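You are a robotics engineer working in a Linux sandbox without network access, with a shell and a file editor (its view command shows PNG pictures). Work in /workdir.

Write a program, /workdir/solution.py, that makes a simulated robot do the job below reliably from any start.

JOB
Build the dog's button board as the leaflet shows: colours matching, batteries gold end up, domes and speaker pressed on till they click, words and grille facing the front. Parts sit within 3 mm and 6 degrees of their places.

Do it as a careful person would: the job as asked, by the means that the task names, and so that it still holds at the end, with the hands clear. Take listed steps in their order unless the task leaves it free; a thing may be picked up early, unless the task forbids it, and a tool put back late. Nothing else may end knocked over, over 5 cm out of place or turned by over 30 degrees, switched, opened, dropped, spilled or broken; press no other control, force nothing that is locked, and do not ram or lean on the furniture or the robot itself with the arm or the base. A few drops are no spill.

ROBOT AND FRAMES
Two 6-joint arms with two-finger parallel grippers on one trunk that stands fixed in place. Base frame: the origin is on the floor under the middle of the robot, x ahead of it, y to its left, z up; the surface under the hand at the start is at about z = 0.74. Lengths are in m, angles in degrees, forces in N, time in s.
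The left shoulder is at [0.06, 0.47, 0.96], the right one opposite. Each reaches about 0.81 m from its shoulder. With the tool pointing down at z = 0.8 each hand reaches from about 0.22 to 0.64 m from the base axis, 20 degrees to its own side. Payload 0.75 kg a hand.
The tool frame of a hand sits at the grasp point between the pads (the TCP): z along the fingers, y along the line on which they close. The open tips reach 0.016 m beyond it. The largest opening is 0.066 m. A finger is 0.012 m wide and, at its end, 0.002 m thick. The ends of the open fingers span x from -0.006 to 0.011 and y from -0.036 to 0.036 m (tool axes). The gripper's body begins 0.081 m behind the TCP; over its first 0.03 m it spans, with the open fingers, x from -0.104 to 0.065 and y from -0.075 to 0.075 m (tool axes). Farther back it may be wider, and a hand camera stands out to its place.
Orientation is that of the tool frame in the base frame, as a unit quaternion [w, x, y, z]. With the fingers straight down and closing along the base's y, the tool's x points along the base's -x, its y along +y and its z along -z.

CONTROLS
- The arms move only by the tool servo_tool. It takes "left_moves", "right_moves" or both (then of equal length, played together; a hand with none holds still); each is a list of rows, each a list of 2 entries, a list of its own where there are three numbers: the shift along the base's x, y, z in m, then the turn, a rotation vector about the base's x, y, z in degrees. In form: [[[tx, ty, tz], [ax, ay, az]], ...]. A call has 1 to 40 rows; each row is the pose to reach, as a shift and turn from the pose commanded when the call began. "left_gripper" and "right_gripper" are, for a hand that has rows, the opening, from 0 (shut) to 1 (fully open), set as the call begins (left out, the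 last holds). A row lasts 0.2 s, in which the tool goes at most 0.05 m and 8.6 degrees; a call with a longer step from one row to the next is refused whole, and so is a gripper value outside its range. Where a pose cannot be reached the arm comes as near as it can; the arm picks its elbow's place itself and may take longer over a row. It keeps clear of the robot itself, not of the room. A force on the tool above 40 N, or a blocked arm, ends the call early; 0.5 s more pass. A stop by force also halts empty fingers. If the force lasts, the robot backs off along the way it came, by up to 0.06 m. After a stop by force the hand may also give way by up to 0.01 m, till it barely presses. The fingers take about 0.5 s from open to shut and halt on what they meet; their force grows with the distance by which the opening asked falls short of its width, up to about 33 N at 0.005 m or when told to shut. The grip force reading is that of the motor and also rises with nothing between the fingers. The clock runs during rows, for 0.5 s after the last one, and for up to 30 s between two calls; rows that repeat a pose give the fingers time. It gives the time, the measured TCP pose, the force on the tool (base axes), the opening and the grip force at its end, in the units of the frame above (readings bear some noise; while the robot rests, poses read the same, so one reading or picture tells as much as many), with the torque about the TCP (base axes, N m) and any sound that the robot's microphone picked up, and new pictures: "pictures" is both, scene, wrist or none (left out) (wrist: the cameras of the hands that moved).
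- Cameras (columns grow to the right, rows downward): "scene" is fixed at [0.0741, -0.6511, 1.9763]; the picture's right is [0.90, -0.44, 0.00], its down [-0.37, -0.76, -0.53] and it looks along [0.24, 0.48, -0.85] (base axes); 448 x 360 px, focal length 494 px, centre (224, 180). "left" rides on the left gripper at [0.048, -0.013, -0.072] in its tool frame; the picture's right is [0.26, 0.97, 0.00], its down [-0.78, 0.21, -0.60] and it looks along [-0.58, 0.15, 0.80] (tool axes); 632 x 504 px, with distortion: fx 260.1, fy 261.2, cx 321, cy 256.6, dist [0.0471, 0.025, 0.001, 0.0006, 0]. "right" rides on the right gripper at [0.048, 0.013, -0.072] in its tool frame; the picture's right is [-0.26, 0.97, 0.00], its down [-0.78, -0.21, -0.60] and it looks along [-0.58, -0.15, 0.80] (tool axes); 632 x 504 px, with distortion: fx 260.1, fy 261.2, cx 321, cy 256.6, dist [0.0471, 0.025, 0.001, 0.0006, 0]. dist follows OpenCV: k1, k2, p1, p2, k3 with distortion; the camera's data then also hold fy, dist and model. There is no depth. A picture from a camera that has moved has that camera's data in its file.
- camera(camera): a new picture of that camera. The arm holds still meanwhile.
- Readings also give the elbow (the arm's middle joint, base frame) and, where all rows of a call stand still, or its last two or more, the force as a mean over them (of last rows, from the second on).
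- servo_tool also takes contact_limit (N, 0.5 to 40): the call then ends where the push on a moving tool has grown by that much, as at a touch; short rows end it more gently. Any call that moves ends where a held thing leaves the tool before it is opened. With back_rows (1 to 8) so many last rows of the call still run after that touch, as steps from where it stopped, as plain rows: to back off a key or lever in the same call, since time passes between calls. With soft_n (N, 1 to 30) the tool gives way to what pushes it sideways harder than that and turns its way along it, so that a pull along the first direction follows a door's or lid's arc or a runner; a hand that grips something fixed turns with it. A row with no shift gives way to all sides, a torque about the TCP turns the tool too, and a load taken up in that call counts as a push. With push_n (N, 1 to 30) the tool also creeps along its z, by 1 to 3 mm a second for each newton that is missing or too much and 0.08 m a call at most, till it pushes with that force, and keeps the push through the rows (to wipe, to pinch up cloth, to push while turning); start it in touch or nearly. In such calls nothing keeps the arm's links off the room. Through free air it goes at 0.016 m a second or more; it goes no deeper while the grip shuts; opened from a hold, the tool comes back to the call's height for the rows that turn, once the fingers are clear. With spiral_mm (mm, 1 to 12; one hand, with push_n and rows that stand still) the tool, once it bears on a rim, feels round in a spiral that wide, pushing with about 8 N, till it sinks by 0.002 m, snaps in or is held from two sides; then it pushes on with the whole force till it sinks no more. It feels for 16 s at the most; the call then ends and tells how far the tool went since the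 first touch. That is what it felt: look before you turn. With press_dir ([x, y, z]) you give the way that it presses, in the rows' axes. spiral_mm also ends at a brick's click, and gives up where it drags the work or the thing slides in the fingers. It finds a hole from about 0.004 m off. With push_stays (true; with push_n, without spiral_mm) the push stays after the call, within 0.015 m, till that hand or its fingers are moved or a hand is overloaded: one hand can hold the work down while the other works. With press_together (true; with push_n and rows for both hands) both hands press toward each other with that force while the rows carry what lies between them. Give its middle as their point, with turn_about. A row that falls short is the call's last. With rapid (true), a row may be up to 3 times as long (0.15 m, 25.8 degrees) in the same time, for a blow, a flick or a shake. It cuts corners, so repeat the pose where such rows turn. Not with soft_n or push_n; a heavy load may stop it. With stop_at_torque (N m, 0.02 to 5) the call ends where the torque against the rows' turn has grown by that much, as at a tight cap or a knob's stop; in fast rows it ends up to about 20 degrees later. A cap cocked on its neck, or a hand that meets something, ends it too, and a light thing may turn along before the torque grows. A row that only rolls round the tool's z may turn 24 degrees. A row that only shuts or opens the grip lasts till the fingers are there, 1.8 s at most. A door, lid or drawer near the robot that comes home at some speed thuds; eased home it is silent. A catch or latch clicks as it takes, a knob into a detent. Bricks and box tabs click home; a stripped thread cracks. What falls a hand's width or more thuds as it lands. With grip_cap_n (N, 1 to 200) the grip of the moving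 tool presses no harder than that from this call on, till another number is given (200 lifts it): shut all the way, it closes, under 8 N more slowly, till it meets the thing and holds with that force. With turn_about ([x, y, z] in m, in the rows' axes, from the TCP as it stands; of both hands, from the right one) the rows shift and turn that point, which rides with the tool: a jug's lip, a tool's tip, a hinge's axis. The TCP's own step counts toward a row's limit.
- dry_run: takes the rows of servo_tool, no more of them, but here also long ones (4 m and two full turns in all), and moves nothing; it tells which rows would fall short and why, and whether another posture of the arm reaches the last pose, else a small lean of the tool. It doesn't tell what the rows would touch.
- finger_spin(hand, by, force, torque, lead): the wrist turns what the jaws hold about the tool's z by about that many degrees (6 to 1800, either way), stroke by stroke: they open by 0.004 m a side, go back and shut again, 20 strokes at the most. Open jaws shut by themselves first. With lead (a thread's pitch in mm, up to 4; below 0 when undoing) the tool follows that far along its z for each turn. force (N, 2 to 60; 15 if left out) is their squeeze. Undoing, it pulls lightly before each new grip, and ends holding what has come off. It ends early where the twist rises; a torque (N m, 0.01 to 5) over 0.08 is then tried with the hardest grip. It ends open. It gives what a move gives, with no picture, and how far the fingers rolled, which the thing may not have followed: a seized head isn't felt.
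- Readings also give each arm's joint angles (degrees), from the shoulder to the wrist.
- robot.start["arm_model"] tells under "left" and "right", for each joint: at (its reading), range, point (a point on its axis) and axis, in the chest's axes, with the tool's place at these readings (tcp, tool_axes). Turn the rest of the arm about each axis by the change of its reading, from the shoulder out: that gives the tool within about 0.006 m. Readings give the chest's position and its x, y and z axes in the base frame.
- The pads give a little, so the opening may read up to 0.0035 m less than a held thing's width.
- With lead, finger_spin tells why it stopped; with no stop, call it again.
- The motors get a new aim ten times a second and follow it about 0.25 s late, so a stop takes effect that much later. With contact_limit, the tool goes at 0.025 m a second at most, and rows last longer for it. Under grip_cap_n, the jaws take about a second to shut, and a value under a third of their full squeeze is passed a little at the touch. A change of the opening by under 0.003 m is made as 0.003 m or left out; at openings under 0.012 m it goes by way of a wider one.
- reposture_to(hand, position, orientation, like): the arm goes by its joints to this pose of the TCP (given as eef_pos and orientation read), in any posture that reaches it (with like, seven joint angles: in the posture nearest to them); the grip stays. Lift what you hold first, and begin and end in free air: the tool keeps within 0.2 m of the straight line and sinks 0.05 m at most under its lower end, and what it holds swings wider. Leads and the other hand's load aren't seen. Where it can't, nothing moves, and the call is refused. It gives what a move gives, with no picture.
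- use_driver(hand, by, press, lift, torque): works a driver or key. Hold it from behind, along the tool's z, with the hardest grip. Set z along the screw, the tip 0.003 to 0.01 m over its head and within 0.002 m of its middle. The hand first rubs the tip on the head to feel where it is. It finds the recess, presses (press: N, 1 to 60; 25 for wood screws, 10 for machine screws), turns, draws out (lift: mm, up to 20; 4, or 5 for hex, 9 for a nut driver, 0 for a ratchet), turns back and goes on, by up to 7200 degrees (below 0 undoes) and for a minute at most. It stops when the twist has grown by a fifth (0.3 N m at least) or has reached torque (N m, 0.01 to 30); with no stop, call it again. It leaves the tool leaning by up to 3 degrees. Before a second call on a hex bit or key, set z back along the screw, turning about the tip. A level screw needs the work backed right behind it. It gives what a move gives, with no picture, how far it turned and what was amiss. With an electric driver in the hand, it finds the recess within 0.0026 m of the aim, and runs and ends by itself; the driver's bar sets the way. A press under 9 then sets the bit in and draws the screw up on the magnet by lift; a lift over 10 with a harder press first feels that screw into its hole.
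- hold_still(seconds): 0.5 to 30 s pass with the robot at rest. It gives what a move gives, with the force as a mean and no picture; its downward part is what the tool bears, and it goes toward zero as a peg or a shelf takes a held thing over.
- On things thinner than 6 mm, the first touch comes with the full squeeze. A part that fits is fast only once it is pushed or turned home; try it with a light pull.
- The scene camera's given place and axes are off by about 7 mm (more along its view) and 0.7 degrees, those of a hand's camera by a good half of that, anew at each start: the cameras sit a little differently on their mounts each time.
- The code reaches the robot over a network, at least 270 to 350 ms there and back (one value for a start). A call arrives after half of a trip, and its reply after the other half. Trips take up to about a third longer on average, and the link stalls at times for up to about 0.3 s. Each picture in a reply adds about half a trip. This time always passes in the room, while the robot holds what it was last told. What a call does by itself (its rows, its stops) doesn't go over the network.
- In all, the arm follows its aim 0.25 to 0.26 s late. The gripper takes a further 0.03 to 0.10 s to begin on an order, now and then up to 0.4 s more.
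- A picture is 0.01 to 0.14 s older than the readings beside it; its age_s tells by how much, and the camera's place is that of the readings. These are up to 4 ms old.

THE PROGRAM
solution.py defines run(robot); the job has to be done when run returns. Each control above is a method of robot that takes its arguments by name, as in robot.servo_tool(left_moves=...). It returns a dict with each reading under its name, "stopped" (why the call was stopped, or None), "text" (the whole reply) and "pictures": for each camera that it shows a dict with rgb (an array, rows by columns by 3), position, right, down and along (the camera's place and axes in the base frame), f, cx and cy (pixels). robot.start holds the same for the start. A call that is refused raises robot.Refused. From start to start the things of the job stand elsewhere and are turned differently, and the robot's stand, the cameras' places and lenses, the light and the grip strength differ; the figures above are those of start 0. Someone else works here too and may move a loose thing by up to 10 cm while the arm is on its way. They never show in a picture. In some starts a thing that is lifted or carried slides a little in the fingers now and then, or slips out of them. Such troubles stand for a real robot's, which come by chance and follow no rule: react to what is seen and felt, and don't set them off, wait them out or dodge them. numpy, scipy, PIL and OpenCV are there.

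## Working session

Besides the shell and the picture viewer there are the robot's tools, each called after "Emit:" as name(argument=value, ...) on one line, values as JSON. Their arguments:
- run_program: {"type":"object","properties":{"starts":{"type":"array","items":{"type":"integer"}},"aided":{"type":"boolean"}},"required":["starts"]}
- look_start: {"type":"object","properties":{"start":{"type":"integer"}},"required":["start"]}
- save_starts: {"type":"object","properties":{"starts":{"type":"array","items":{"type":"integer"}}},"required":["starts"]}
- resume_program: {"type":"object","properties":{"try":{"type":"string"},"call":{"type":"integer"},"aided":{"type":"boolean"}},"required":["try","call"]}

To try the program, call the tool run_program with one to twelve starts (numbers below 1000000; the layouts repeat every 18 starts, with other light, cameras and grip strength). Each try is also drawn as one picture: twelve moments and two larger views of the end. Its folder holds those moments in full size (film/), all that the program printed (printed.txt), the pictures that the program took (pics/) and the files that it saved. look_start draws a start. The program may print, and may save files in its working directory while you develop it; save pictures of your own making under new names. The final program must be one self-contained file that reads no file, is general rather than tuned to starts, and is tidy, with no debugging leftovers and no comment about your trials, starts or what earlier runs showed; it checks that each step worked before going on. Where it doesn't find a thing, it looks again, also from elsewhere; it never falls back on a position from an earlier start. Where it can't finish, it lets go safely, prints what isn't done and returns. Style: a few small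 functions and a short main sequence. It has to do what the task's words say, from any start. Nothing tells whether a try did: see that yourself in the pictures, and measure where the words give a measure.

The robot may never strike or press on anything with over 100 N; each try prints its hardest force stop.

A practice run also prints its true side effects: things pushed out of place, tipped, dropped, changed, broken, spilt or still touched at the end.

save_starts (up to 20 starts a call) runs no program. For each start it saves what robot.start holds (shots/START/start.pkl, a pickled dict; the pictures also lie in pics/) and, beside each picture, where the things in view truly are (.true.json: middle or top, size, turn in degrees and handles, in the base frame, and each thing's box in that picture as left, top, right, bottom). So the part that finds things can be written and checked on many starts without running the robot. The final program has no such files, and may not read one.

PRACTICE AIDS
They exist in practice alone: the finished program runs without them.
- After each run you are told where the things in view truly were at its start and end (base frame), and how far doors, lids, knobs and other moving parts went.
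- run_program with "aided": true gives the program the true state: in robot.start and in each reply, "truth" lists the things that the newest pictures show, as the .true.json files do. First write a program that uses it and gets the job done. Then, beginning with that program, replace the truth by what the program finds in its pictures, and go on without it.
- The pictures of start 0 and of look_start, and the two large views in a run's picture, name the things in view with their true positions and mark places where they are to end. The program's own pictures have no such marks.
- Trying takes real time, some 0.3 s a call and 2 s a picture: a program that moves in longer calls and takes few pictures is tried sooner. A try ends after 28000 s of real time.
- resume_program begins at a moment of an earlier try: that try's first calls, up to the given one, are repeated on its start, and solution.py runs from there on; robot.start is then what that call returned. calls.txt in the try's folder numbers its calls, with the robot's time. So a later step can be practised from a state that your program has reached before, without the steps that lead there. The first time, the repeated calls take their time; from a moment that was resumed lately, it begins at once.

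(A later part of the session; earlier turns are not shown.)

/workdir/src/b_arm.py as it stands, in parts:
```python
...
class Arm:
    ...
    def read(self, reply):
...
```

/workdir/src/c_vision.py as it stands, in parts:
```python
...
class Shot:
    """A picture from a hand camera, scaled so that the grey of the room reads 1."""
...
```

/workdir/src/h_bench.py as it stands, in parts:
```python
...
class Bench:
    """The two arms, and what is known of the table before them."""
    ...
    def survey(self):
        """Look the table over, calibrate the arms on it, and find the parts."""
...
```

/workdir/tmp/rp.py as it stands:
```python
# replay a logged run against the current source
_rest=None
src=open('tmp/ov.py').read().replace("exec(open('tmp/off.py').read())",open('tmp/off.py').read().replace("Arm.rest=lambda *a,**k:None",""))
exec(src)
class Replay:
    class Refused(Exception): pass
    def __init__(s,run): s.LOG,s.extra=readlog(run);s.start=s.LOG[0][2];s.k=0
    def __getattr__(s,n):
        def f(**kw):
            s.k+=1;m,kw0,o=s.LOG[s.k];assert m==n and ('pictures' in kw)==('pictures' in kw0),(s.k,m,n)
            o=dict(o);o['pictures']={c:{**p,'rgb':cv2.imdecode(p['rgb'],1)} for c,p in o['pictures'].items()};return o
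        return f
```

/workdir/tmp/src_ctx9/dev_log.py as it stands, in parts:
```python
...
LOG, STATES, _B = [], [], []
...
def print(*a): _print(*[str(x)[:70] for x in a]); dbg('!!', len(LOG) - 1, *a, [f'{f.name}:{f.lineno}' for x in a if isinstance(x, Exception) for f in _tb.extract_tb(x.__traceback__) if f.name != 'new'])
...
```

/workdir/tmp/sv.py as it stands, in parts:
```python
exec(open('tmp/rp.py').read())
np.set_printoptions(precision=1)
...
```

```bash
cd /workdir; cat src/h_bench.py
```

```text
# ---------------------------------------------------------------- the work bench

# Views for the left arm, mirrored for the right: x and y from the board, distance, azimuth, tilt, ray.
BOARD_VIEWS = [(-21, 0, 300, 40, 0, 30), (-21, 0, 260, 5, -5, 38), (-21, 0, 230, -15, 15, 8),
               (-21, 0, 250, -45, 28, 8), (-21, 0, 280, -45, -20, 40), (-21, 0, 250, -80, 20, 8),
               (-21, 0, 250, -95, 0, 36), (-21, 0, 260, -145, -15, 8)]
TABLE_VIEWS = [(-200, 40, 280, -20, -20, 12), (-190, 130, 260, 15, 5, 10), (-200, 230, 300, -10, -20, 12),
               (-190, 300, 260, 10, 0, 14), (-190, 400, 300, -25, -20, 12), (-70, 370, 280, 20, -20, 12),
               (-60, 220, 260, 0, -15, 12), (50, 250, 280, 10, 0, 10), (110, 380, 300, -20, -15, 14)]
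SECOND_VIEWS = [(x, y, 230, 25, -10, 22) for x, y in ((-180, 0), (-170, 140), (-170, 270), (-50, 290), (80, 310))]
SEATS = {"base": 0.0, "battery": 4.0, "dome": 16.0}     # a part's foot above its socket's floor
SLOT = np.array([78.15, 0.0, SOCKET_FLOOR - TABLE])
SUNK = {"base": 3.5, "battery": 8.5, "dome": 4.5, "speaker": 5.5}       # lower than this, it is in
COUNTS = {"base": 6, "battery": 6, "dome": 6, "speaker": 1}


class Board:
    """The board, its sockets by colour, and the parts fitted to it, which move with it."""

    def __init__(self, pose, sockets):
        self.pose, self.sockets, self.parts = pose, sockets, []
        self.clicked = set()        # the names of the parts that were heard to click home
        self.presses = Counter()    # how often each has been pressed since it was put on

    @property
    def slot(self):
        return self.pose @ shift(*SLOT)

    def traces(self, shot, pose):
        for colour, socket in self.sockets.items():
            stack = [part for part in self.parts if part.colour == colour]
            if stack:
                yield from stack[-1].traces(shot, pose @ shift(*socket) @ shift(z=SEATS[stack[-1].kind]))
            else:
                yield *shot.outline(apply(pose, socket + DISC)), colour

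    def spot(self, shots):
        """Rough poses that put at least four sockets under patches of their colours."""
        for shot in shots:
            patches = [(socket, middle) for colour, socket in self.sockets.items()
                       for middle, narrow, wide in shot.blobs(colour, BOARD_TOP + 6) if 32 < narrow and wide < 85]
            for (a, at), (b, bt) in combinations(patches, 2):
                pose = shift(*at[:2], self.pose[Z, 3]) @ turn(Z, bearing(bt - at) - bearing(b - a)) @ shift(*-a[:2])
                if sum(norm((apply(pose, socket)[0] - middle)[:2]) < 12 for socket, middle in patches) >= 4:
                    yield pose

    def follow(self, shots):
        """Keep up with the board as it slides. Returns False if the pictures show that it has gone."""
        before, found = self.pose, False
        for self.pose in chain([before], self.spot(shots)):
            shares = fit(self, shots, (3, 3, 0.5, 0, 0, 1.5), 12)
            if found := max(shares, default=0) > 0.45:
                break
        self.pose = shift(z=before[Z, 3] - self.pose[Z, 3]) @ self.pose if found else before
        for part in self.parts:
            part.pose = self.pose @ inv(before) @ part.pose
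        return found or not len(shares)

    def covers(self, thing):
        return (abs(apply(inv(self.pose), thing.middle)[0, :2]) < BOARD[-1, :2]).all()

    def seats(self, thing):
        """The free poses in which a part would be in its place."""
        if thing.kind == "speaker":
            return self.slot[None]
        taken = [part.pose[:3, 3] for part in self.parts if part.kind == thing.kind and part is not thing]
        seats = [self.pose @ shift(*socket) @ shift(z=SEATS[thing.kind])
                 for colour, socket in self.sockets.items() if thing.colour in (colour, "gold")]
        yaws = [0] if thing.kind == "dome" else range(0, 360, 10)
        return np.array([seat @ turn(Z, yaw) for seat in seats for yaw in yaws
                         if all(norm(seat[:3, 3] - place) > 20 for place in taken)])

    def seat(self, thing):
        """The seat that is nearest to a part."""
        return min(self.seats(thing), key=lambda seat: norm(gap(seat, thing.pose)))

    def fault(self, thing):
        """What keeps a part from being home: it is "out", "high" or "askew"; or None."""
        miss, snaps = gap(self.seat(thing), thing.pose), thing.kind in ("dome", "speaker")
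        tilt = norm((thing.pose - self.pose)[:3, Z]) * 180 / np.pi
        if norm(miss[:2]) > 3.5 or miss[Z] > SUNK[thing.kind] or tilt > (8 if thing.kind == "battery" else 4):
            return "out"
        if str(thing) not in self.clicked if snaps else miss[Z] > 3.5:
            cocked = thing.kind == "speaker" and (abs(miss[5]) > 2.8 or self.presses[str(thing)] and miss[Z] > 2.5)
            return "out" if cocked or self.presses[str(thing)] > 1 else "high"
        return "askew" if thing.kind == "dome" and (abs(miss[5]) > 3 or not thing.known) else None


class Bench:
    """The two arms, and what is known of the table before them."""

    def __init__(self, robot):
        self.arms = [Arm(robot, side) for side in ("left", "right")]
        self.busy = set(self.arms)
        self.things, self.leaflet = [], None
        self.stops = []         # where parts were set down since the last one was fitted
        self.heights = np.full(GRID.shape[:2], TABLE + 210)
        for arm in self.arms:
            arm.relax()

    def terrain(self, *without):
        heights = self.heights.copy()
        if self.leaflet is not None:
            raise_to(heights, apply(self.board.pose, BOARD))
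        for thing in self.things:
            if thing not in without:
                raise_to(heights, thing.solid)
        return Terrain(heights)

    def park(self, arm):
        home = shift(330, arm.shoulder[1], 1030) @ downward(0, 0)
        arm.move(*route(arm, self.terrain(), home, hand(OPEN)), step=40)
        self.busy.discard(arm)

    def go(self, arm, pose, terrain, points, **options):
        """Take one arm to a pose, with the other out of its way."""
        for other in self.busy - {arm}:
            self.park(other)
        self.busy.add(arm)
        arm.move(*route(arm, terrain, pose, points), step=40, **options)

    def look(self, arm, target, distance, azimuth, tilt, ray):
        terrain = self.terrain()
        pose = lookout(arm, terrain, target, distance, azimuth, tilt, ray)
        self.go(arm, pose, terrain, hand(OPEN), opening=OPEN)
        shot = Shot(arm)
        return shot if self.leaflet is None else shot.without(apply(self.leaflet, LEAFLET))

    def looks(self, views):
        """The pictures of those views that an arm can get to."""
        shots = []
        for view in views:
            with suppress(Trouble):
                shots.append(self.look(*view))
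        return shots

    def overlook(self, *arms):
        """Pictures of the whole board."""
        middle = apply(self.board.pose, SOCKETS).mean(0)
        return self.looks((arm, middle, 270, arm.heading(middle) / 2, 12, 10) for arm in arms)

    def tour(self, views):
        """Pictures from both hands of the places round the board."""
        return self.looks((arm, (self.board.pose @ shift(x, side * y))[:3, 3], distance, side * azimuth, tilt, ray)
                          for arm, side in zip(self.arms, (1, -1)) for x, y, distance, azimuth, tilt, ray in views)

    def circle(self, target, distance):
        """Pictures of a place from four sides."""
        arm = min(self.arms, key=lambda arm: norm(arm.shoulder - target))
        return self.looks((arm, target, distance, arm.heading(target) + swing, tilt, ray)
                          for swing, tilt, ray in ((0, 15, 10), (50, 0, 28), (0, -15, 10), (-50, 0, 28)))

    def find_board(self):
        for distance, y, x in product((380, 440), (70, -60, 200), (490, 400, 580)):
            with suppress(Trouble):
                found = spot_board(self.look(self.arms[0], np.array([x, y, TABLE]), distance, -15, 15, 8))
                if found:
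                    return Board(*found)
        raise Trouble("the board was not found")

    def survey(self):
        """Look the table over, calibrate the arms on it, and find the parts."""
        board = self.board = self.find_board()
        self.heights = np.maximum(fixtures(board.pose @ shift(120)), TABLE + 100)
        shots = self.tour(BOARD_VIEWS + TABLE_VIEWS)
        for window in (40, 8):
            calibrate(self.arms, shots, board, [], window)
        leaflet = inv(board.pose) @ find_leaflet(shots, board.pose)
        masked = [shot.without(apply(board.pose @ leaflet, LEAFLET)) for shot in shots]
        self.things = detect(masked, guesses(masked, TABLE), [])
        rounds = [thing for thing in self.things if thing.kind in ("base", "dome")]
        calibrate(self.arms, shots, board, rounds, 6, by_fingers=True)
        self.leaflet = board.pose @ leaflet
        shots = [shot.without(apply(self.leaflet, LEAFLET)) for shot in shots]
        self.update(shots)
        if any(map(self.missing, COUNTS)):
            shots += self.tour(SECOND_VIEWS)
            self.update(shots)
        self.bare, clutter = find_clutter(shots, board.pose, self.leaflet, self.things)
        self.heights = np.maximum(clutter, fixtures(self.leaflet))

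    def update(self, shots):
        """Bring the list of loose parts into line with new pictures."""
        self.board.follow(shots)
        for thing in [thing for thing in self.things if not thing.fitted]:
            shares = fit(thing, nearest(shots, thing), thing.freedom)
            if len(shares) > 1 and shares.max() < 0.5:
                self.things.remove(thing)
        perched = [thing for floor in (BOARD_TOP - 3, BOARD_TOP + 12) for thing in guesses(shots, floor)]
        perched += [Thing("speaker", "white", self.board.slot @ shift(z=2) @ turn(Y, lean)) for lean in (0, -12, 12)]
        self.things = detect(shots, [*guesses(shots, TABLE), *filter(self.board.covers, perched)], self.things)
        for thing in self.things:
            if thing.kind == "dome" and not thing.fitted:
                thing.known |= read_word(thing, nearest(shots, thing))

    def doubt(self, kind):
        """Forget the loose parts of a kind, and the low clutter round them, which may have been seen wrongly."""
        for thing in self.loose(kind):
            self.things.remove(thing)
            low = (norm(GRID - thing.middle[:2], axis=-1) < 80) & (self.heights < TABLE + 40)
            self.heights[low] = fixtures(self.leaflet)[low]

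    def loose(self, kind):
        return [thing for thing in self.things if thing.kind == kind and not thing.fitted]

    def missing(self, kind):
        return COUNTS[kind] - sum(thing.kind == kind for thing in self.things)

    def due(self, kind):
        """How many parts of a kind are still to be fitted."""
        return len(self.loose(kind)) + self.missing(kind)

    def search(self, kind, place):
        """Look for the missing parts of a kind: round a place first, then all over the table."""
        looks = (lambda: self.circle(place, 240), lambda: self.tour(BOARD_VIEWS[2::2] + TABLE_VIEWS),
                 lambda: self.tour(SECOND_VIEWS))
        for look in looks:
            if self.missing(kind):
                self.update(look())
```

```bash
cd /workdir; cat src/i_job.py; cat src/dev_log.py
```

```text
# ---------------------------------------------------------------- handling a part

PUSHES = {"base": [9], "battery": [9], "dome": [9, 14, 19, 23, 27]}
PRESSES = {"battery": [6, 12], "dome": [8, 14, 20, 25, 30, 34], "speaker": [8, 14, 20, 25, 30, 34]}


def recognise(thing, shots, spread, least=0.5):
    """Fit a part to close pictures. Returns whether it is there."""
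    shares = fit(thing, shots, spread, 10)
    found = len(shares) > 0 and (np.median if thing.kind == "speaker" else max)(shares) > least
    if found and thing.kind == "dome":
        thing.known |= read_word(thing, shots)
    return found


def sight(thing, shot):
    """Fit a loose part to a close picture, as it rested or else leaning on something."""
    start = thing.pose
    if recognise(thing, [shot], thing.freedom * [1, 1, 0, 0, 0, 1]):
        return True
    thing.pose = start
    return recognise(thing, [shot], np.maximum(thing.freedom, [0, 0, 4, 8, 8, 0]), 0.7)


def check_hold(thing, move):
    """Follow a held part with the hand; the fingers close further once it is gone."""
    thing.pose = move.arm.tool() @ inv(move.grip)
    if move.arm.opening < move.width - 7:
        raise Lost(f"the {thing} slipped out")


def pick(bench, thing, move):
    """Close the fingers on a part, and note the grip that they got."""
    arm = move.arm
    bench.go(arm, arm.over(thing.pose @ move.grip, HOVER), bench.terrain(), hand(OPEN), opening=OPEN)
    before = thing.pose
    if not sight(thing, Shot(arm)):
        raise Lost(f"the {thing} is not where it was")
    if norm(gap(before, thing.pose)) > 8:
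        raise Trouble(f"the {thing} has moved")
    tool = thing.pose @ move.grip
    arm.move(arm.over(tool, 30), opening=jaws(move.width))
    if not arm.descend(tool):
        raise Lost(f"something is in the way at the {thing}")
    arm.rest(4, opening=0)
    if not -6 < arm.opening - move.width < 1.5:
        raise Lost(f"the fingers missed the {thing}")
    held = inv(arm.tool()) @ thing.pose
    held[Y, 3] = inv(move.grip)[Y, 3]
    move.grip = inv(held)


def inspect(thing, move, shot):
    """Measure the grip on a held part, which may have slid or swung between the fingers."""
    check_hold(thing, move)
    tool, expected = move.arm.tool(), thing.pose
    spread = np.array([2, 2, 0.7, 1, 1, thing.kind == "speaker" or not thing.upright])
    share = fit(thing, [shot], spread).sum()
    best, pose = max(share + 0.15, 0.75), thing.pose if share > 0.45 else expected
    for x, z, swing in sorted(product((0, -8, 8, -16, 16), (0, 8, 16), (0, -18, 18)), key=norm):
        if best < 0.8:
            thing.pose = tool @ shift(x, 0, z) @ inv(PAD) @ turn(Y, swing) @ PAD @ inv(move.grip)
            share = fit(thing, [shot], 4 * (spread > 0), 10).sum()
            best, pose = (share, thing.pose) if share > best else (best, pose)
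    thing.pose = pose
    if thing.kind == "dome":
        thing.known |= read_word(thing, [shot])
    move.grip = inv(thing.pose) @ tool


def rim(thing, move):
    """The tool's pose at which a held part begins to enter its place."""
    return shift(z=ENTRY[thing.kind] * move.final) @ move.tool


def carry(bench, thing, move):
    """Bring a held part over its target and look at both. Returns whether they are as expected."""
    arm, board, aim = move.arm, bench.board, move.tool
    load = np.vstack([hand(move.width), apply(inv(move.grip), SOLIDS[thing.kind][::3])])
    bench.go(arm, arm.over(rim(thing, move), 34), bench.terrain(thing), load)
    shot, before = Shot(arm), board.pose
    inspect(thing, move, shot)
    if move.final:
        board.follow([shot.without(thing.solid)])
        move.target = board.pose @ inv(before) @ move.target
    return norm(gap(aim, move.tool)) < 6


def enter_slot(board, move, slack):
    """Dip the leaning speaker's corner into the slot and draw it into the slot's corner.

    Returns whether it then sinks in; it rights itself when it is let go.
    """
    arm = move.arm
    for way in board.pose[:2, [Y, X]].T:
        arm.slide(*way * np.sign(way @ move.target[:2, Z]) * 4.5)
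    before = (arm.tool() - move.tool)[Z, 3]
    arm.push([6, 9])
    after = (arm.tool() - move.tool)[Z, 3]
    return after < 2.3 + slack or after < min(before - 1, 3.5)


def put(bench, thing, move, attempt=0):
    """Lower a held part onto its target and push it home. Returns False if it stays too high."""
    arm, clicks, speaker = move.arm, move.arm.clicks, thing.kind == "speaker"

    def sunk():
        return arm.clicks > clicks or (arm.tool() - move.tool)[Z, 3] < SUNK[thing.kind]

    arm.descend(rim(thing, move), (4.5 if speaker else ENTRY[thing.kind]) if move.final else 2.5)
    check_hold(thing, move)
    if not move.final:
        return (arm.tool() - move.tool)[Z, 3] < 3.5
    if speaker:
        return enter_slot(bench.board, move, 2.2 * bool(attempt))
    if not sunk():
        arm.push([6])
    if sunk() and arm.clicks == clicks:
        arm.push(PUSHES[thing.kind])
    return sunk()


def let_go(arm, opening):
    """Open the fingers and draw them up clear, rocking them if a tip is caught."""
    arm.relax()
    arm.rest(3, opening=opening)
    clear = arm.raised(arm.tool(), np.clip(TABLE + 140 - arm.tool()[Z, 3], 1, HOVER))
    for rock in (0, 12, -12, 0):
        with suppress(Trouble):
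            return arm.move(clear @ turn(Y, rock), step=10)


def measure(board, thing, shots):
    """Find from pictures how a part sits in its seat. Returns whether it is there."""
    board.follow([shot.without(1.1 * (thing.solid - thing.middle) + thing.middle) for shot in shots])
    seated = replace(thing, pose=board.seat(thing), fitted=True)
    found = recognise(seated, shots, (1, 1, 3, 3, 3, 2 * (thing.kind == "speaker")), 0.65)
    if found:
        thing.pose, thing.known = seated.pose, seated.known
    return found


def examine(bench, thing, shots):
    """Measure how a part sits, and look closer if it seems to be out of its seat."""
    if not measure(bench.board, thing, shots) or bench.board.fault(thing) == "out":
        if not measure(bench.board, thing, bench.circle(thing.middle, 170)):
            raise Lost(f"the {thing} is not in its seat")


def verify(bench, thing, arm, final=True):
    """Check with pictures where a part is that was just let go."""
    arm.rest(2, opening=OPEN)
    shot = Shot(arm)
    if final:
        examine(bench, thing, [shot] + bench.overlook(arm))
    elif not sight(thing, shot):
        raise Lost(f"the {thing} is not where it was put")


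def deliver(bench, thing, move, planned):
    """Get a held part to its target, or to another if need be. Returns the move that was made."""
    for attempt in range(5):
        if norm(gap(planned, move.tool)) > 8 or np.isnan(move.arm.joints(move.tool, SPARE / 3)).any():
            move = plan(bench, thing, holding=move)
            planned = move.tool
        if move.cost == np.inf:
            raise Trouble(f"the {thing} can't be brought on in this grip")
        if not carry(bench, thing, move):
            continue
        if put(bench, thing, move, attempt):
            return move
        move.arm.move(move.arm.raised(move.arm.tool(), HOVER), step=12)
        if not move.final:
            bench.bare &= norm(GRID - thing.middle[:2], axis=-1) > 20
            raise Trouble(f"something is in the way of setting the {thing} down")
    raise Trouble(f"the {thing} would not go in")


def transfer(bench, thing, move):
    """Take a part to the move's target; if it cannot get there, put it back."""
    arm, planned = move.arm, move.tool
    pick(bench, thing, move)
    origin, clicks = thing.pose, arm.clicks
    bench.board.clicked.discard(str(thing))
    bench.board.presses[str(thing)] = 0
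    try:
        arm.move(arm.raised(arm.tool(), 30), step=12)
        inspect(thing, move, Shot(arm))
        move = deliver(bench, thing, move, planned)
    except Trouble:
        arm.rest(3)
        check_hold(thing, move)
        back = replace(move, target=origin, final=False)
        carry(bench, thing, back)
        put(bench, thing, back)
        thing.pose = origin
        raise
    if arm.clicks > clicks:
        bench.board.clicked.add(str(thing))
    let_go(arm, jaws(move.width))
    thing.pose = move.target
    verify(bench, thing, arm, move.final)


def press(bench, thing):
    """Press on the top of a part with shut fingertips."""
    azimuth, tilt = np.array(list(product(range(-90, 91, 10), range(0, 51, 5)))).T
    top = thing.middle + thing.middle - thing.pose[:3, 3]
    tools, terrain = shift(*top) @ downward(azimuth, tilt) @ shift(-2.5, 0, -16), bench.terrain(thing)
    costs = np.array([effort(arm, terrain, tools, 0) for arm in bench.arms])
    a, k = np.unravel_index(costs.argmin(), costs.shape)
    arm, clicks = bench.arms[a], bench.arms[a].clicks
    bench.go(arm, arm.over(tools[k], 34), bench.terrain(), hand(OPEN), opening=0)
    arm.descend(tools[k], 2.5)
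    arm.push(PRESSES[thing.kind])
    bench.board.presses[str(thing)] += 1
    if arm.clicks > clicks:
        bench.board.clicked.add(str(thing))
    arm.move(arm.raised(arm.tool(), HOVER - 12), step=10)
    verify(bench, thing, arm)


def twist(bench, thing, move):
    """Turn a dome on its seat until its word is square to the front."""
    pick(bench, thing, move)
    angle = gap(thing.pose, bench.board.seat(thing))[5]
    angles = np.linspace(0, angle, 4 + int(abs(angle) / 5))[1:]
    move.arm.creep(thing.pose @ turn(Z, angles) @ inv(thing.pose) @ move.arm.tool())
    let_go(move.arm, jaws(move.width))
    verify(bench, thing, move.arm)


def face_speaker(bench, speaker):
    """Look at the speaker's broad faces until its grille is seen."""
    if abs(speaker.pose[Z, X]) > 0.7:
        speaker.known = read_grille(speaker, bench.circle(speaker.middle, 170))
        return
    arms = sorted(bench.arms, key=lambda arm: norm(arm.shoulder - speaker.middle))
    for arm, side in product(arms, (1, -1)):
        with suppress(Trouble):
            if not speaker.known:
                shot = bench.look(arm, speaker.middle, 150, bearing(side * speaker.pose[:3, X]), 5, 40)
                fit(speaker, [shot], speaker.freedom / 3)
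                speaker.known = read_grille(speaker, [shot])


# ---------------------------------------------------------------- the job

def advance(bench, thing, move):
    """Take a part one step nearer to being home."""
    board = bench.board
    fault = board.fault(thing)
    if fault == "out":
        transfer(bench, thing, move)
        bench.stops.append(thing.middle)
    elif fault == "high":
        press(bench, thing)
    elif fault == "askew":
        twist(bench, thing, move)
    if not board.fault(thing):
        thing.fitted, thing.pose = True, board.seat(thing)
        board.parts.append(thing)
        bench.stops.clear()


def recover(bench, thing, move, trouble):
    """After a step that failed, free the hands, and forget a part that is gone."""
    print(trouble)
    for arm in bench.busy:
        with suppress(Trouble):
            if abs(arm.opening - move.width) < 4:
                arm.feel()
            let_go(arm, max(arm.opening, jaws(move.width)))
    if isinstance(trouble, Lost):
        bench.things.remove(thing)
    elif move.final:
        bench.board.follow(bench.overlook(move.arm))
    else:
        bench.update(bench.circle(move.target[:3, 3], 240))


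def options(bench, kind):
    """The next move for each loose part of a kind that can be got on with."""
    for thing in bench.loose(kind):
        if kind == "speaker" and not thing.known:
            face_speaker(bench, thing)
    moves = {thing: plan(bench, thing) for thing in bench.loose(kind)}
    return {thing: move for thing, move in moves.items()
            if move.cost < np.inf or bench.board.fault(thing) in ("high", None)}


def choose(costs, last):
    """The part to go on with: the most awkward, unless that had better wait for more room."""
    fair = [thing for thing in costs if costs[thing] < 12] or [min(costs, key=costs.get)]
    return last if last in fair else max(fair, key=costs.get)


def fit_all(bench, kind):
    """Fit the parts of one kind."""
    thing, place, tries = None, bench.board.pose[:3, 3], 4 * COUNTS[kind] + 10
    while bench.due(kind):
        if tries <= 0:
            raise Trouble(f"not every {kind} could be fitted")
        bench.search(kind, place)
        moves = options(bench, kind)
        tries -= 1 if moves else 9
        if not moves:
            bench.doubt(kind)
            continue
        thing = choose({other: move.cost for other, move in moves.items()}, thing)
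        move, tool = moves[thing], thing.pose @ moves[thing].grip
        try:
            advance(bench, thing, move)
        except Trouble as trouble:
            recover(bench, thing, move, trouble)
            move.arm.failed.append(tool)
            place = np.r_[thing.middle[:2], TABLE]


def review(bench, kind):
    """Look at the fitted parts of a kind from both sides, and count those as loose that are not right."""
    board, shots = bench.board, bench.overlook(*bench.arms)
    for thing in [part for part in board.parts if part.kind == kind]:
        try:
            examine(bench, thing, shots)
            thing.fitted = not board.fault(thing)
        except Lost:
            thing.fitted = False
            bench.things.remove(thing)
        if thing.fitted:
            thing.pose = board.seat(thing)
        else:
            board.parts.remove(thing)


def complete(bench, kind):
    """Carry out one step of the leaflet, and check it."""
    fit_all(bench, kind)
    review(bench, kind)
    fit_all(bench, kind)


def draw_near(bench):
    """If the slot lies at the end of both arms' reach, slide the board a little closer by a base."""
    board, start = bench.board, bench.board.slot[:2, 3]
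    shoulder = min((arm.shoulder[:2] for arm in bench.arms), key=lambda point: norm(point - start))
    goal = start + (shoulder - start) * np.clip(norm(shoulder - start) - 665, 0, 28) / norm(shoulder - start)
    for _ in range(3):
        way = goal - board.slot[:2, 3]
        if way @ (goal - start) <= 12 * norm(goal - start):
            break
        base = min((part for part in board.parts if part.kind == "base"),
                   key=lambda part: norm(part.middle[:2] - shoulder))
        move = plan(bench, base)
        with suppress(Trouble):
            pick(bench, replace(base), move)
            move.arm.move(shift(*way, -3) @ move.arm.tool(), step=4)
            move.arm.push(PUSHES["base"])
        let_go(move.arm, OPEN)
        bench.bare &= np.roll(bench.bare, np.int32(way / CELL), (0, 1))     # the tray may be pushed along
        complete(bench, "base")


def run(robot):
    bench = Bench(robot)
    try:
        bench.survey()
        complete(bench, "base")
        complete(bench, "battery")
        draw_near(bench)
        complete(bench, "dome")
        complete(bench, "speaker")
        complete(bench, "dome")
    except Trouble as trouble:
        print(f"Stopped, as {trouble}. Not fitted:", {kind: bench.due(kind) for kind in COUNTS})
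    for arm in list(bench.busy):
        with suppress(Trouble):
            bench.park(arm)


# ================= development wrapper (not part of the final program)
import pickle as _pickle, time as _time, traceback as _tb
_f = open('dbg.txt', 'w')
np.set_printoptions(precision=1, suppress=True, linewidth=220)
def dbg(*a): _f.write(' '.join(str(x) for x in a) + '\n'); _f.flush()
LOG, STATES, _B = [], [], []
class Spy:
    def __init__(s, robot): s.r = robot; s.start = robot.start; s.Refused = robot.Refused; LOG.append(('start', {}, robot.start))
    def __getattr__(s, n):
        def f(**kw):
            o = getattr(s.r, n)(**kw); c = dict(o)
            c['pictures'] = {k: {**p, 'rgb': cv2.imencode('.png', p['rgb'], [cv2.IMWRITE_PNG_COMPRESSION, 1])[1]} for k, p in (o.get('pictures') or {}).items()}
            LOG.append((n, kw, c))
            if o.get('heard'): dbg('      heard', len(LOG) - 1, o['heard'])
            return o
        return f
def _state(b):
    return dict(k=len(LOG) - 1, arms=[{k: copy(v) for k, v in a.__dict__.items() if k not in ('robot', 'reply')} for a in b.arms], busy=[a.side for a in b.busy],
                things=[dict(t.__dict__) for t in b.things], board=b.board.pose, sockets=b.board.sockets, leaflet=b.leaflet, clicked=set(b.board.clicked))
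def _truth(thing):
    for n, kw, o in LOG[::-1]:
        if o.get('pictures'):
            T = [t for t in o.get('truth') or [] if thing.kind in t['name'] and (thing.kind in ('battery', 'speaker') or thing.colour in t['name'])]
            B = [t for t in o.get('truth') or [] if t['name'] == 'button board']
            if not T: return ''
            t = min(T, key=lambda t: norm(np.array(t['centre']) * 1000 - thing.middle)); y = lambda t: [v for k, v in t.items() if 'yaw' in k or 'turn' in k]
            return f"true {np.array(t['centre']) * 1000} {y(t)} board {np.array(B[0]['centre']) * 1000 if B else ''} {y(B[0]) if B else ''}"
def _wrap(owner, name, after=None, before=None):
    old = owner[name] if isinstance(owner, dict) else getattr(owner, name)
    def new(*a, **k):
        s = before(*a, **k) if before else None
        r = old(*a, **k)
        if after: after(s, r, *a, **k)
        return r
    owner.__setitem__(name, new) if isinstance(owner, dict) else setattr(owner, name, new)
_G, _V = globals(), [False]
def _desc(a, T):
    az = bearing(T[:3, 1]) - 90; tilt = np.degrees(np.arctan2(T[:2, 2] @ [np.cos(np.radians(az)), np.sin(np.radians(az))], -T[2, 2]))
    return f'({T[0,3]:.0f},{T[1,3]:.0f}) az{wrap(az):.0f} t{tilt:.0f} J3 {a.joints(T)[2]:.0f}'
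def _adv(b, t, m):
    STATES.append(_state(b)); _V[0] = True
    dbg('##', len(LOG) - 1, t, b.board.fault(t), m.arm.side, _desc(m.arm, t.pose @ m.grip), '->', _desc(m.arm, m.target @ m.grip), 'FINAL' if m.final else 'stage', round(m.cost, 1), 'lean', np.degrees(np.arccos(min(m.target[2, 2], 1))).round(), 'cpu', round(_time.process_time()))
_wrap(_G, 'advance', lambda s, r, b, t, m: dbg('   => fitted', t.fitted, b.board.fault(t)), _adv)
_wrap(_G, 'fit', lambda s, r, t, shots, *a: _V[0] and dbg('    fit', len(LOG) - 1, 'board' if isinstance(t, Board) else t, np.round(r * 100), gap(s, t.pose)), lambda t, *a: t.pose)
_wrap(_G, 'read_word', lambda s, r, t, shots: _V[0] and dbg('    word', r, gap(s, t.pose)[5].round(1)), lambda t, *a: t.pose)
_wrap(_G, 'read_grille', lambda s, r, t, shots: dbg('    grille', len(LOG) - 1, r, t.pose[:3, 0], t.pose[:3, 2]))
_wrap(_G, 'measure', lambda s, r, b, t, shots: dbg('    measure', len(LOG) - 1, t, r, gap(b.seat(t), t.pose), b.fault(t), _truth(t)))
_wrap(_G, 'put', lambda s, r, b, t, m, *k: dbg('    PUT' if r else '    RIM', len(LOG) - 1, t, k, turn(Z, -m.arm.heading(m.tool[:3, 3]))[:3, :3] @ gap(m.tool, m.arm.tool())[:3], gap(m.tool, m.arm.tool())[3:]))
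_wrap(_G, 'carry', lambda s, r, b, t, m: r or dbg('    RECARRY', len(LOG) - 1))
_wrap(_G, 'plan', lambda s, r, b, t, holding=None: holding and dbg('    REPLAN', len(LOG) - 1, r.final, r.cost))
_wrap(_G, 'review', None, lambda b, k: dbg('  review', len(LOG) - 1, k))
_wrap(Board, 'follow', lambda s, r, b, shots: r or dbg('    BOARDLOST', len(LOG) - 1))
_C = []
def _descend(s, r, a, goal, depth=0):
    R = turn(Z, -a.heading(goal[:3, 3]))[:3, :3]
    def e(t): h = (t - goal)[2, 3]; return np.r_[(R @ (t - a.over(goal, h))[:3, 3])[:2], h]
    dbg('    descend', len(LOG) - 1, r, 'J3', a.q[2].round(), *[e(t) for t in _C[s:]], 'rot', gap(goal, a.tool())[3:], 'Fz', a.force[2], 'open', round(a.opening, 1))
_wrap(Arm, 'step', lambda s, r, a, q: _C.append(a.tool()))
_wrap(Arm, 'descend', _descend, lambda *a: len(_C))
def _push(s, r, a, n=None, **k):
    s, first = s; h = a.heading(s[:3, 3]); R = turn(Z, -h)[:3, :3]; o = LOG[-2][2]
    dbg('    push' if n else '    FEEL', len(LOG) - 2, n or k, 'went', R @ gap(s, a.tool())[:3], gap(s, a.tool())[3:], 'Fz', [e[2][a.side + '_force'][2] for e in LOG[first:]], 'F', R @ o[a.side + '_force'], (o['stopped'] or '')[:80])
_wrap(Arm, 'slide', lambda s, r, a, x, y: dbg('    slide', len(LOG) - 1, np.r_[x, y], gap(s, a.tool()), a.force), lambda a, *x: a.tool())
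_wrap(_G, 'draw_near', lambda s, r, b: dbg('## drawn', len(LOG) - 1, s[:3, 3], gap(s, b.board.pose)), lambda b: b.board.pose)
_wrap(Arm, 'push', _push, lambda a, *x, **k: (a.tool(), len(LOG)))
_wrap(Arm, 'feel', _push, lambda a, *x, **k: (a.tool(), len(LOG)))
def _upd(b, shots): _V[0] = False
_wrap(Bench, 'update', lambda s, r, b, shots: dbg('  update', len(LOG) - 1, len(shots), [sum(t.kind == k for t in b.things) for k in SOLIDS], [(str(t), t.middle, t.pose[2, 2].round(2)) for t in b.things if not t.fitted and (t.perched or not t.upright)], 'cpu', round(_time.process_time())), _upd)
_wrap(Bench, '__init__', lambda s, r, b, robot: _B.append(b))
_print = print
def print(*a): _print(*[str(x)[:70] for x in a]); dbg('!!', len(LOG) - 1, *a, [f'{f.name}:{f.lineno}' for x in a if isinstance(x, Exception) for f in _tb.extract_tb(x.__traceback__) if f.name != 'new'])
_run = run
def run(robot):
    try: _run(Spy(robot))
    except Exception: _print('CRASH', _tb.format_exc()[-900:]); dbg('!! CRASH', _tb.format_exc())
    finally:
        b = _B[0]; STATES.append(_state(b))
        _pickle.dump((LOG, dict(states=STATES, heights=b.heights, bare=getattr(b, 'bare', None))), open('log.pkl', 'wb'))
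        _print('fitted', [sum(t.kind == k and t.fitted for t in b.things) for k in SOLIDS], 'calls', len(LOG))
```

```bash
cd /workdir; cat tmp/ov.py; cat tmp/off.py; cat tmp/R24; cat tmp/lp.py; cat tmp/sm.sh; nproc; head -20 runs/028_start22/dbg.txt | cut -c1-250
```

```text
# ov.py run k[:thing-filter] ... : overlay of the state's things on pictures (refit thing nearest to image centre)
exec(open('tmp/off.py').read())
def overlay(s,things,f=1):
    im=cv2.resize(show(s),None,fx=f,fy=f,interpolation=cv2.INTER_CUBIC)
    for t in things:
        for p,n,c in t.traces(s,t.pose):
            if len(p):
                px,fo=s.edges(p,n,c,3)[2:];v=s.sees(p)
                dots(im,s.project(p)[v],(0,255,0),f);dots(im,px[v&fo],(255,0,255),f)
    cv2.putText(im,str(s.k),(3,16),0,.6,(0,255,255),2)
    return im
import sys,pickle,glob,time
exec(''.join(open(f).read() for f in sorted(glob.glob('src/[a-i]_*.py'))))
np.set_printoptions(precision=1,suppress=True,linewidth=200)
class Fake: pass
Arm.rest=lambda *a,**k:None
def readlog(run):
    LOG,extra=pickle.load(open(glob.glob(f'runs/{run}/log.pkl')[0],'rb'));return LOG,extra
def shot_at(LOG,arms,k):
    n,kw,o=LOG[k];o=dict(o);o['pictures']={c:{**p,'rgb':p['rgb'] if p['rgb'].ndim==3 else cv2.imdecode(p['rgb'],1)} for c,p in o['pictures'].items()}
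    a=[a for a in arms if a.side+'_moves' in kw][0];a.read(o);s=Shot(a);s.k=k;s.truth=o.get('truth');s.opening=a.opening;return s
def load(run):
    LOG,extra=readlog(run)
    r=Fake();r.start=LOG[0][2];arms=[Arm(r,s) for s in('left','right')]
    return LOG,extra,arms,[shot_at(LOG,arms,k) for k in range(1,len(LOG)) if LOG[k][2].get('pictures')]
def bench_at(run,k):
    LOG,extra=readlog(run);st=[s for s in extra['states'] if s['k']<=k][-1]
    b=Bench.__new__(Bench);b.arms=[Arm.__new__(Arm) for a in st['arms']]
    for a,d in zip(b.arms,st['arms']): a.__dict__=d;a.failed=[]
    b.things=[Thing(**{k:v for k,v in t.items() if k!='clicked'}) for t in st['things']];b.board=Board(st['board'],st['sockets']);b.leaflet=st['leaflet'];b.heights=extra['heights'];b.bare=extra['bare']
    b.board.parts=sorted([t for t in b.things if t.fitted],key=lambda t:list(SOLIDS).index(t.kind));b.busy=set();b.stops=[];b.board.clicked=st.get('clicked',set())
    return LOG,b
def commands(LOG,arms):
    cmd={'left':None,'right':None}
    for k,(n,kw,o) in enumerate(LOG[1:],1):
        if n=='reposture_to':
            P=shift(*1000*np.array(kw['position']));P[:3,:3]=Rotation.from_quat(np.roll(kw['orientation'],-1)).as_matrix();cmd[kw['hand']]=P
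        for a in arms:
            if a.side+'_moves' in kw or kw.get('hand')==a.side:
                if n=='servo_tool':
                    if o['stopped'] or 'push_n' in kw: cmd[a.side]=None
                    if cmd[a.side] is not None:
                        r=kw[a.side+'_moves'][-1];cmd[a.side]=moved(cmd[a.side],np.r_[np.array(r[0])*1000,r[1]])
                q0=a.q;a.read(o);yield k,n,kw,o,a,cmd[a.side],q0
def show(s,scale=110): return np.clip(s.rgb*scale,0,255).astype(np.uint8)[:,:,::-1].copy()
def dots(im,px,col,f=1):
    for u in np.reshape(px,(-1,2)): cv2.circle(im,tuple(((u+.5)*f*16-8).astype(int)),12,col,-1,cv2.LINE_AA,4)
def sheet(ims,cols,name='tmp/a.png',f=1):
    h=max(i.shape[0] for i in ims);w=max(i.shape[1] for i in ims);o=np.zeros(((len(ims)+cols-1)//cols*h,cols*w,3),np.uint8)
    for k,i in enumerate(ims): o[k//cols*h:k//cols*h+i.shape[0],k%cols*w:k%cols*w+i.shape[1]]=i
    cv2.imwrite(name,cv2.resize(o,None,fx=f,fy=f,interpolation=cv2.INTER_AREA) if f!=1 else o)
def cached(n):
    A,S,board,sockets,T=pickle.load(open(f'tmp/S{n}.pkl','rb'))
    arms=[Arm.__new__(Arm) for a in A];shots=[Shot.__new__(Shot) for s in S]
    for a,d in zip(arms,A): a.__dict__=d
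    for s,d in zip(shots,S): s.__dict__=d;s.arm=arms[s.arm];s.patches={};s.rgb=s.rgb.astype(np.float32)
    return arms,shots,board,sockets,T
def crop(s,P,r,f=3,scale=110):
    u=s.project(np.array(P,float));M=np.array([[f,0,f*(r-u[0])],[0,f,f*(r-u[1])]],float)
    return cv2.warpAffine(show(s,scale),M,(int(2*r*f),int(2*r*f)),flags=cv2.INTER_CUBIC),(lambda px:(px-u+r)*f)
def dot(im,px,col):
    for u in np.reshape(px,(-1,2)): cv2.circle(im,tuple((u*16).astype(int)),14,col,-1,cv2.LINE_AA,4)
027_start11
027_start14
027_start17
027_start6
027_start8
027_start9
028_start18
028_start19
028_start21
028_start22
028_start23
028_start28
028_start30
028_start31
029_start20
029_start33
029_start43
029_start52
033_start25
033_start34
033_start40
033_start47
033_start58
033_start63
# lp.py run scale cols [crop x0,y0,x1,y1] idx...
import pickle,glob,sys,cv2,numpy as np
LOG,_=pickle.load(open(glob.glob(f'runs/{sys.argv[1]}/log.pkl')[0],'rb'))
f=float(sys.argv[2]);cols=int(sys.argv[3]);a=sys.argv[4:];box=(0,0,632,504)
if ',' in a[0]: box=list(map(int,a.pop(0).split(',')))
ims=[]
for k in map(int,a):
    for p in [v for c,v in LOG[k][2]['pictures'].items() if c!='scene']:
        rgb=p['rgb'] if p['rgb'].ndim==3 else cv2.imdecode(p['rgb'],1)
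        im=cv2.resize(rgb[box[1]:box[3],box[0]:box[2],::-1],None,fx=f,fy=f,interpolation=cv2.INTER_CUBIC if f>1 else cv2.INTER_AREA);cv2.putText(im,str(k),(3,16),0,.6,(0,255,255),2);ims.append(im)
h,w=ims[0].shape[:2];o=np.zeros(((len(ims)+cols-1)//cols*h,cols*w,3),np.uint8)
for k,i in enumerate(ims): o[k//cols*h:k//cols*h+h,k%cols*w:k%cols*w+w]=i
cv2.imwrite('tmp/a.png',o)
#!/bin/bash
# summary of odd events in runs
for d in "$@"; do echo "== $d"; grep -h "RIM\|!!\|RECARRY\|REPLAN\|BOARDLOST\|^## .*\(high\|askew\)\|  update\|measure.*\(False\|out\)\|FEEL\|drawn" runs/$d/dbg.txt | sed 's/np.float64//g; s/array//g' | cut -c1-${W:-190}; done
2
  update 74 34 [6, 6, 6, 1] [] cpu 94
## 74 blue base out left (528,303) az-50 t35 J3 108 -> (578,20) az-40 t35 J3 51 FINAL 3.2 lean 0.0 cpu 97
    fit 77 blue base [76.] [ 0.  -1.9  0.   0.   0.   0. ]
    descend 85 True J3 109.0 [-0.7  1.5 23. ] [-0.4  0.5 20.2] [-0.5  0.3 16. ] [-0.7 -0.6 12.4] [ 0.2 -0.7  8.2] [ 0.5 -1.3  4.4] [-0.  -1.5 -0.2] rot [-0.5 -0.5 -0.1] Fz 2.6 open 66.0
    fit 88 blue base [86.] [ 1.1 -0.5  0.7 -1.9 -0.4 -0. ]
    fit 90 blue base [84.] [ 0.1  0.5  0.6  0.3 -0.7 -0. ]
    fit 90 board [100.] [-0.3  0.3  0.3  0.   0.   0. ]
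    descend 100 True J3 48.0 [-1.4 -0.2 26.5] [-0.9 -0.8 22. ] [-0.8 -0.8 14.4] [-0.3 -0.6 14.5] [ 0.8 -0.2 13. ] [0.1 0.7 8.1] [-0.2  0.7  3. ] [-0.3  0.8 -1.3] [-0.1  0.7 -4.9] [-0.2  0.6 -6.5] rot [ 0.2 -0.5 -0.2] Fz 4.1 open 52.5
    push 101 [9] went [-1.6 -0.3 -0.7] [ 0.1  0.5 -0.2] Fz [11.7, 3.8] F [18.2 -0.6 11.7] 
    PUT 102 blue base (0,) [-1.8  0.2 -0.2] [ 0.3 -0.  -0.3]
    fit 109 board [100.] [-0.8  1.   0.6  0.   0.  -0.2]
    fit 109 blue base [ 97. 100.] [-1.3  1.1  1.5 -0.3 -0.6  0. ]
    measure 109 blue base True [-1.3  1.1  1.5 -0.3 -0.6  0. ] None true [586.  14. 761.] [-124.0] board [569.  91. 749.] [-90.0]
   => fitted True None
## 109 purple base out left (723,420) az-10 t30 J3 54 -> (500,21) az-50 t30 J3 70 FINAL 2.6 lean 0.0 cpu 98
    fit 111 purple base [92.] [-1.1 -0.8  0.   0.   0.   0. ]
    descend 119 True J3 55.0 [-1.   0.5 24.7] [-0.6  0.3 21. ] [ 0.1  0.6 17.7] [-0.3 -1.1 12. ] [-0.  -1.2  9.8] [0.4 0.5 5.9] [-0.2  0.5  0.9] rot [ 0.2 -0.2  0. ] Fz 3.1 open 66.0
    fit 122 purple base [89.] [ 4.7  0.1 -0.2 -0.9 -1.9 -0. ]
    fit 124 purple base [66.] [-0.4  0.3  0.3  0.  -0.1  0. ]
    fit 124 board [68.] [-0.4  0.2  0.7  0.   0.   0.1]
```

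```bash
cd /workdir; cat > tmp/t22.py <<'E'
exec(open('tmp/rp.py').read())
run=sys.argv[1]
r=Replay(run);b=Bench(r)
_S=Shot.__init__
def S(s,arm):
    _S(s,arm);s.k=r.k;print(r.k,arm.side,s.pose[:3,3].round(),'open',s.opening, np.median(s.rgb,axis=(0,1)))
Shot.__init__=S
_l=Bench.look
def l(s,arm,*a):
    try: return _l(s,arm,*a)
    except Trouble as e: print('skip',r.k,arm.side,a,e);raise
Bench.look=l
def stop(*a,**k): raise KeyError
calibrate=stop
try: b.survey()
except (KeyError,AssertionError) as e: print(repr(e))
print([(k,n[:5],[x[0] for x in kw if 'moves' in x],bool(o['pictures']),o['stopped']) for k,(n,kw,o) in enumerate(r.LOG[:80]) if k and (o['stopped'] or o['pictures'] or n!='servo_tool')])
E
(python3 tmp/t22.py 028_start22 > tmp/o1.txt 2>&1 & python3 tmp/t22.py 033_start63 > tmp/o2.txt 2>&1; wait); cat tmp/o1.txt; cat tmp/o2.txt
```

```text
5 left [ 342.   98. 1090.] open 66.0 [0.9 0.8 0.7]
7 left [405.  24. 988.] open 66.0 [0.8 0.8 0.7]
9 left [414.  40. 943.] open 66.0 [0.8 0.8 0.7]
11 left [463.  83. 939.] open 66.0 [0.8 0.8 0.7]
13 left [458. 163. 940.] open 66.0 [1.  0.9 0.8]
15 left [450. 172. 970.] open 66.0 [0.8 0.8 0.7]
17 left [539. 181. 963.] open 66.0 [0.8 0.8 0.7]
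19 left [536. 210. 943.] open 66.0 [0.8 0.8 0.7]
21 left [499.  53. 990.] open 66.0 [0.8 0.8 0.8]
23 left [ 355.   91. 1014.] open 66.0 [0.8 0.8 0.8]
25 left [331. 152. 990.] open 66.0 [0.6 0.5 0.5]
27 left [ 413.  262. 1038.] open 66.0 [0.6 0.6 0.6]
29 left [318. 328. 994.] open 66.0 [0.6 0.5 0.5]
31 left [ 403.  422. 1036.] open 66.0 [0.7 0.6 0.6]
33 left [ 533.  433. 1018.] open 66.0 [0.8 0.8 0.8]
35 left [ 507.  270. 1000.] open 66.0 [0.9 0.8 0.8]
37 left [ 553.  296. 1016.] open 66.0 [0.9 0.8 0.8]
39 left [ 549.  488. 1007.] open 66.0 [0.8 0.8 0.7]
42 right [368.   6. 952.] open 66.0 [0.8 0.8 0.8]
44 right [335.  37. 943.] open 66.0 [0.9 0.9 0.8]
46 right [416.  37. 907.] open 66.0 [0.8 0.7 0.6]
48 right [459. -30. 936.] open 66.0 [0.7 0.7 0.7]
50 right [394. -95. 972.] open 66.0 [0.9 0.9 0.8]
52 right [ 530. -101.  923.] open 66.0 [0.6 0.6 0.6]
54 right [ 519. -163.  921.] open 66.0 [0.8 0.8 0.8]
56 right [ 539. -176.  936.] open 66.0 [0.8 0.8 0.8]
58 right [281. -17. 992.] open 66.0 [0.9 0.9 0.9]
60 right [354. -49. 984.] open 66.0 [0.8 0.8 0.6]
62 right [ 427. -164. 1037.] open 66.0 [0.9 0.8 0.7]
64 right [ 369. -225.  988.] open 66.0 [0.9 0.8 0.7]
66 right [ 470. -318. 1034.] open 66.0 [0.9 0.9 0.8]
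68 right [ 528. -283. 1013.] open 66.0 [1.  0.9 0.8]
70 right [ 441. -144.  973.] open 66.0 [0.9 0.8 0.8]
72 right [ 497. -135.  961.] open 66.0 [0.8 0.8 0.8]
74 right [ 573. -346.  987.] open 66.0 [0.9 0.8 0.7]
KeyError()
[(1, 'repos', [], False, None), (2, 'repos', [], False, None), (5, 'servo', ['l'], True, None), (7, 'servo', ['l'], True, None), (9, 'servo', ['l'], True, None), (11, 'servo', ['l'], True, None), (13, 'servo', ['l'], True, None), (15, 'servo', ['l'], True, None), (17, 'servo', ['l'], True, None), (19, 'servo', ['l'], True, None), (21, 'servo', ['l'], True, None), (23, 'servo', ['l'], True, None), (25, 'servo', ['l'], True, None), (27, 'servo', ['l'], True, None), (29, 'servo', ['l'], True, None), (31, 'servo', ['l'], True, None), (33, 'servo', ['l'], True, None), (35, 'servo', ['l'], True, None), (37, 'servo', ['l'], True, None), (39, 'servo', ['l'], True, None), (42, 'servo', ['r'], True, None), (44, 'servo', ['r'], True, None), (46, 'servo', ['r'], True, None), (48, 'servo', ['r'], True, None), (50, 'servo', ['r'], True, None), (52, 'servo', ['r'], True, None), (54, 'servo', ['r'], True, None), (56, 'servo', ['r'], True, None), (58, 'servo', ['r'], True, None), (60, 'servo', ['r'], True, None), (62, 'servo', ['r'], True, None), (64, 'servo', ['r'], True, None), (66, 'servo', ['r'], True, None), (68, 'servo', ['r'], True, None), (70, 'servo', ['r'], True, None), (72, 'servo', ['r'], True, None), (74, 'servo', ['r'], True, None), (77, 'servo', ['l'], True, None), (79, 'repos', [], False, None)]
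5 left [ 340.   96. 1090.] open 66.0 [0.9 0.8 0.7]
7 left [401.   6. 988.] open 66.0 [0.8 0.7 0.7]
9 left [411.  66. 955.] open 66.0 [0.8 0.8 0.7]
11 left [462. 100. 947.] open 66.0 [0.8 0.8 0.8]
13 left [438. 185. 942.] open 66.0 [0.9 0.9 0.8]
15 left [443. 181. 982.] open 66.0 [0.8 0.8 0.8]
17 left [519. 204. 959.] open 66.0 [0.8 0.7 0.7]
19 left [553. 238. 938.] open 66.0 [0.8 0.7 0.7]
21 left [518.  91. 998.] open 66.0 [0.9 0.8 0.9]
23 left [ 382.  106. 1016.] open 66.0 [0.8 0.8 0.8]
25 left [316. 183. 992.] open 66.0 [0.7 0.6 0.6]
27 left [ 403.  293. 1037.] open 66.0 [0.8 0.7 0.7]
29 left [310. 359. 993.] open 66.0 [0.7 0.6 0.6]
31 left [ 399.  453. 1036.] open 66.0 [0.8 0.7 0.7]
33 left [ 529.  459. 1016.] open 66.0 [0.9 0.9 0.8]
35 left [ 517.  296. 1000.] open 66.0 [0.9 0.9 0.8]
37 left [ 543.  317. 1006.] open 66.0 [0.9 0.9 0.8]
39 left [ 544.  506. 1011.] open 66.0 [0.9 0.8 0.8]
42 right [347.  30. 953.] open 66.0 [0.8 0.8 0.8]
44 right [337.   2. 943.] open 66.0 [0.8 0.8 0.7]
46 right [408.  20. 905.] open 66.0 [0.7 0.7 0.7]
48 right [439.  -6. 941.] open 66.0 [0.7 0.7 0.7]
50 right [376. -70. 971.] open 66.0 [0.8 0.8 0.7]
52 right [510. -78. 922.] open 66.0 [0.6 0.6 0.6]
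54 right [ 498. -139.  922.] open 66.0 [0.8 0.8 0.8]
56 right [ 519. -152.  934.] open 66.0 [0.8 0.8 0.8]
58 right [259.  13. 992.] open 66.0 [0.8 0.7 0.7]
60 right [328. -19. 987.] open 66.0 [0.9 0.8 0.8]
62 right [ 397. -134. 1038.] open 66.0 [0.8 0.8 0.8]
64 right [ 336. -194.  990.] open 66.0 [0.9 0.8 0.8]
66 right [ 433. -287. 1033.] open 66.0 [1.  0.9 0.7]
AssertionError((68, 'servo_tool', 'reposture_to'))
[(1, 'repos', [], False, None), (2, 'repos', [], False, None), (5, 'servo', ['l'], True, None), (7, 'servo', ['l'], True, None), (9, 'servo', ['l'], True, None), (11, 'servo', ['l'], True, None), (13, 'servo', ['l'], True, None), (15, 'servo', ['l'], True, None), (17, 'servo', ['l'], True, None), (19, 'servo', ['l'], True, None), (21, 'servo', ['l'], True, None), (23, 'servo', ['l'], True, None), (25, 'servo', ['l'], True, None), (27, 'servo', ['l'], True, None), (29, 'servo', ['l'], True, None), (31, 'servo', ['l'], True, None), (33, 'servo', ['l'], True, None), (35, 'servo', ['l'], True, None), (37, 'servo', ['l'], True, None), (39, 'servo', ['l'], True, None), (42, 'servo', ['r'], True, None), (44, 'servo', ['r'], True, None), (46, 'servo', ['r'], True, None), (48, 'servo', ['r'], True, None), (50, 'servo', ['r'], True, None), (52, 'servo', ['r'], True, None), (54, 'servo', ['r'], True, None), (56, 'servo', ['r'], True, None), (58, 'servo', ['r'], True, None), (60, 'servo', ['r'], True, None), (62, 'servo', ['r'], True, None), (64, 'servo', ['r'], True, None), (66, 'servo', ['r'], True, None), (68, 'servo', ['r'], True, None), (70, 'servo', ['r'], True, None), (72, 'servo', ['r'], True, None), (74, 'servo', ['r'], True, None), (77, 'servo', ['l'], True, None), (79, 'repos', [], False, None)]
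```

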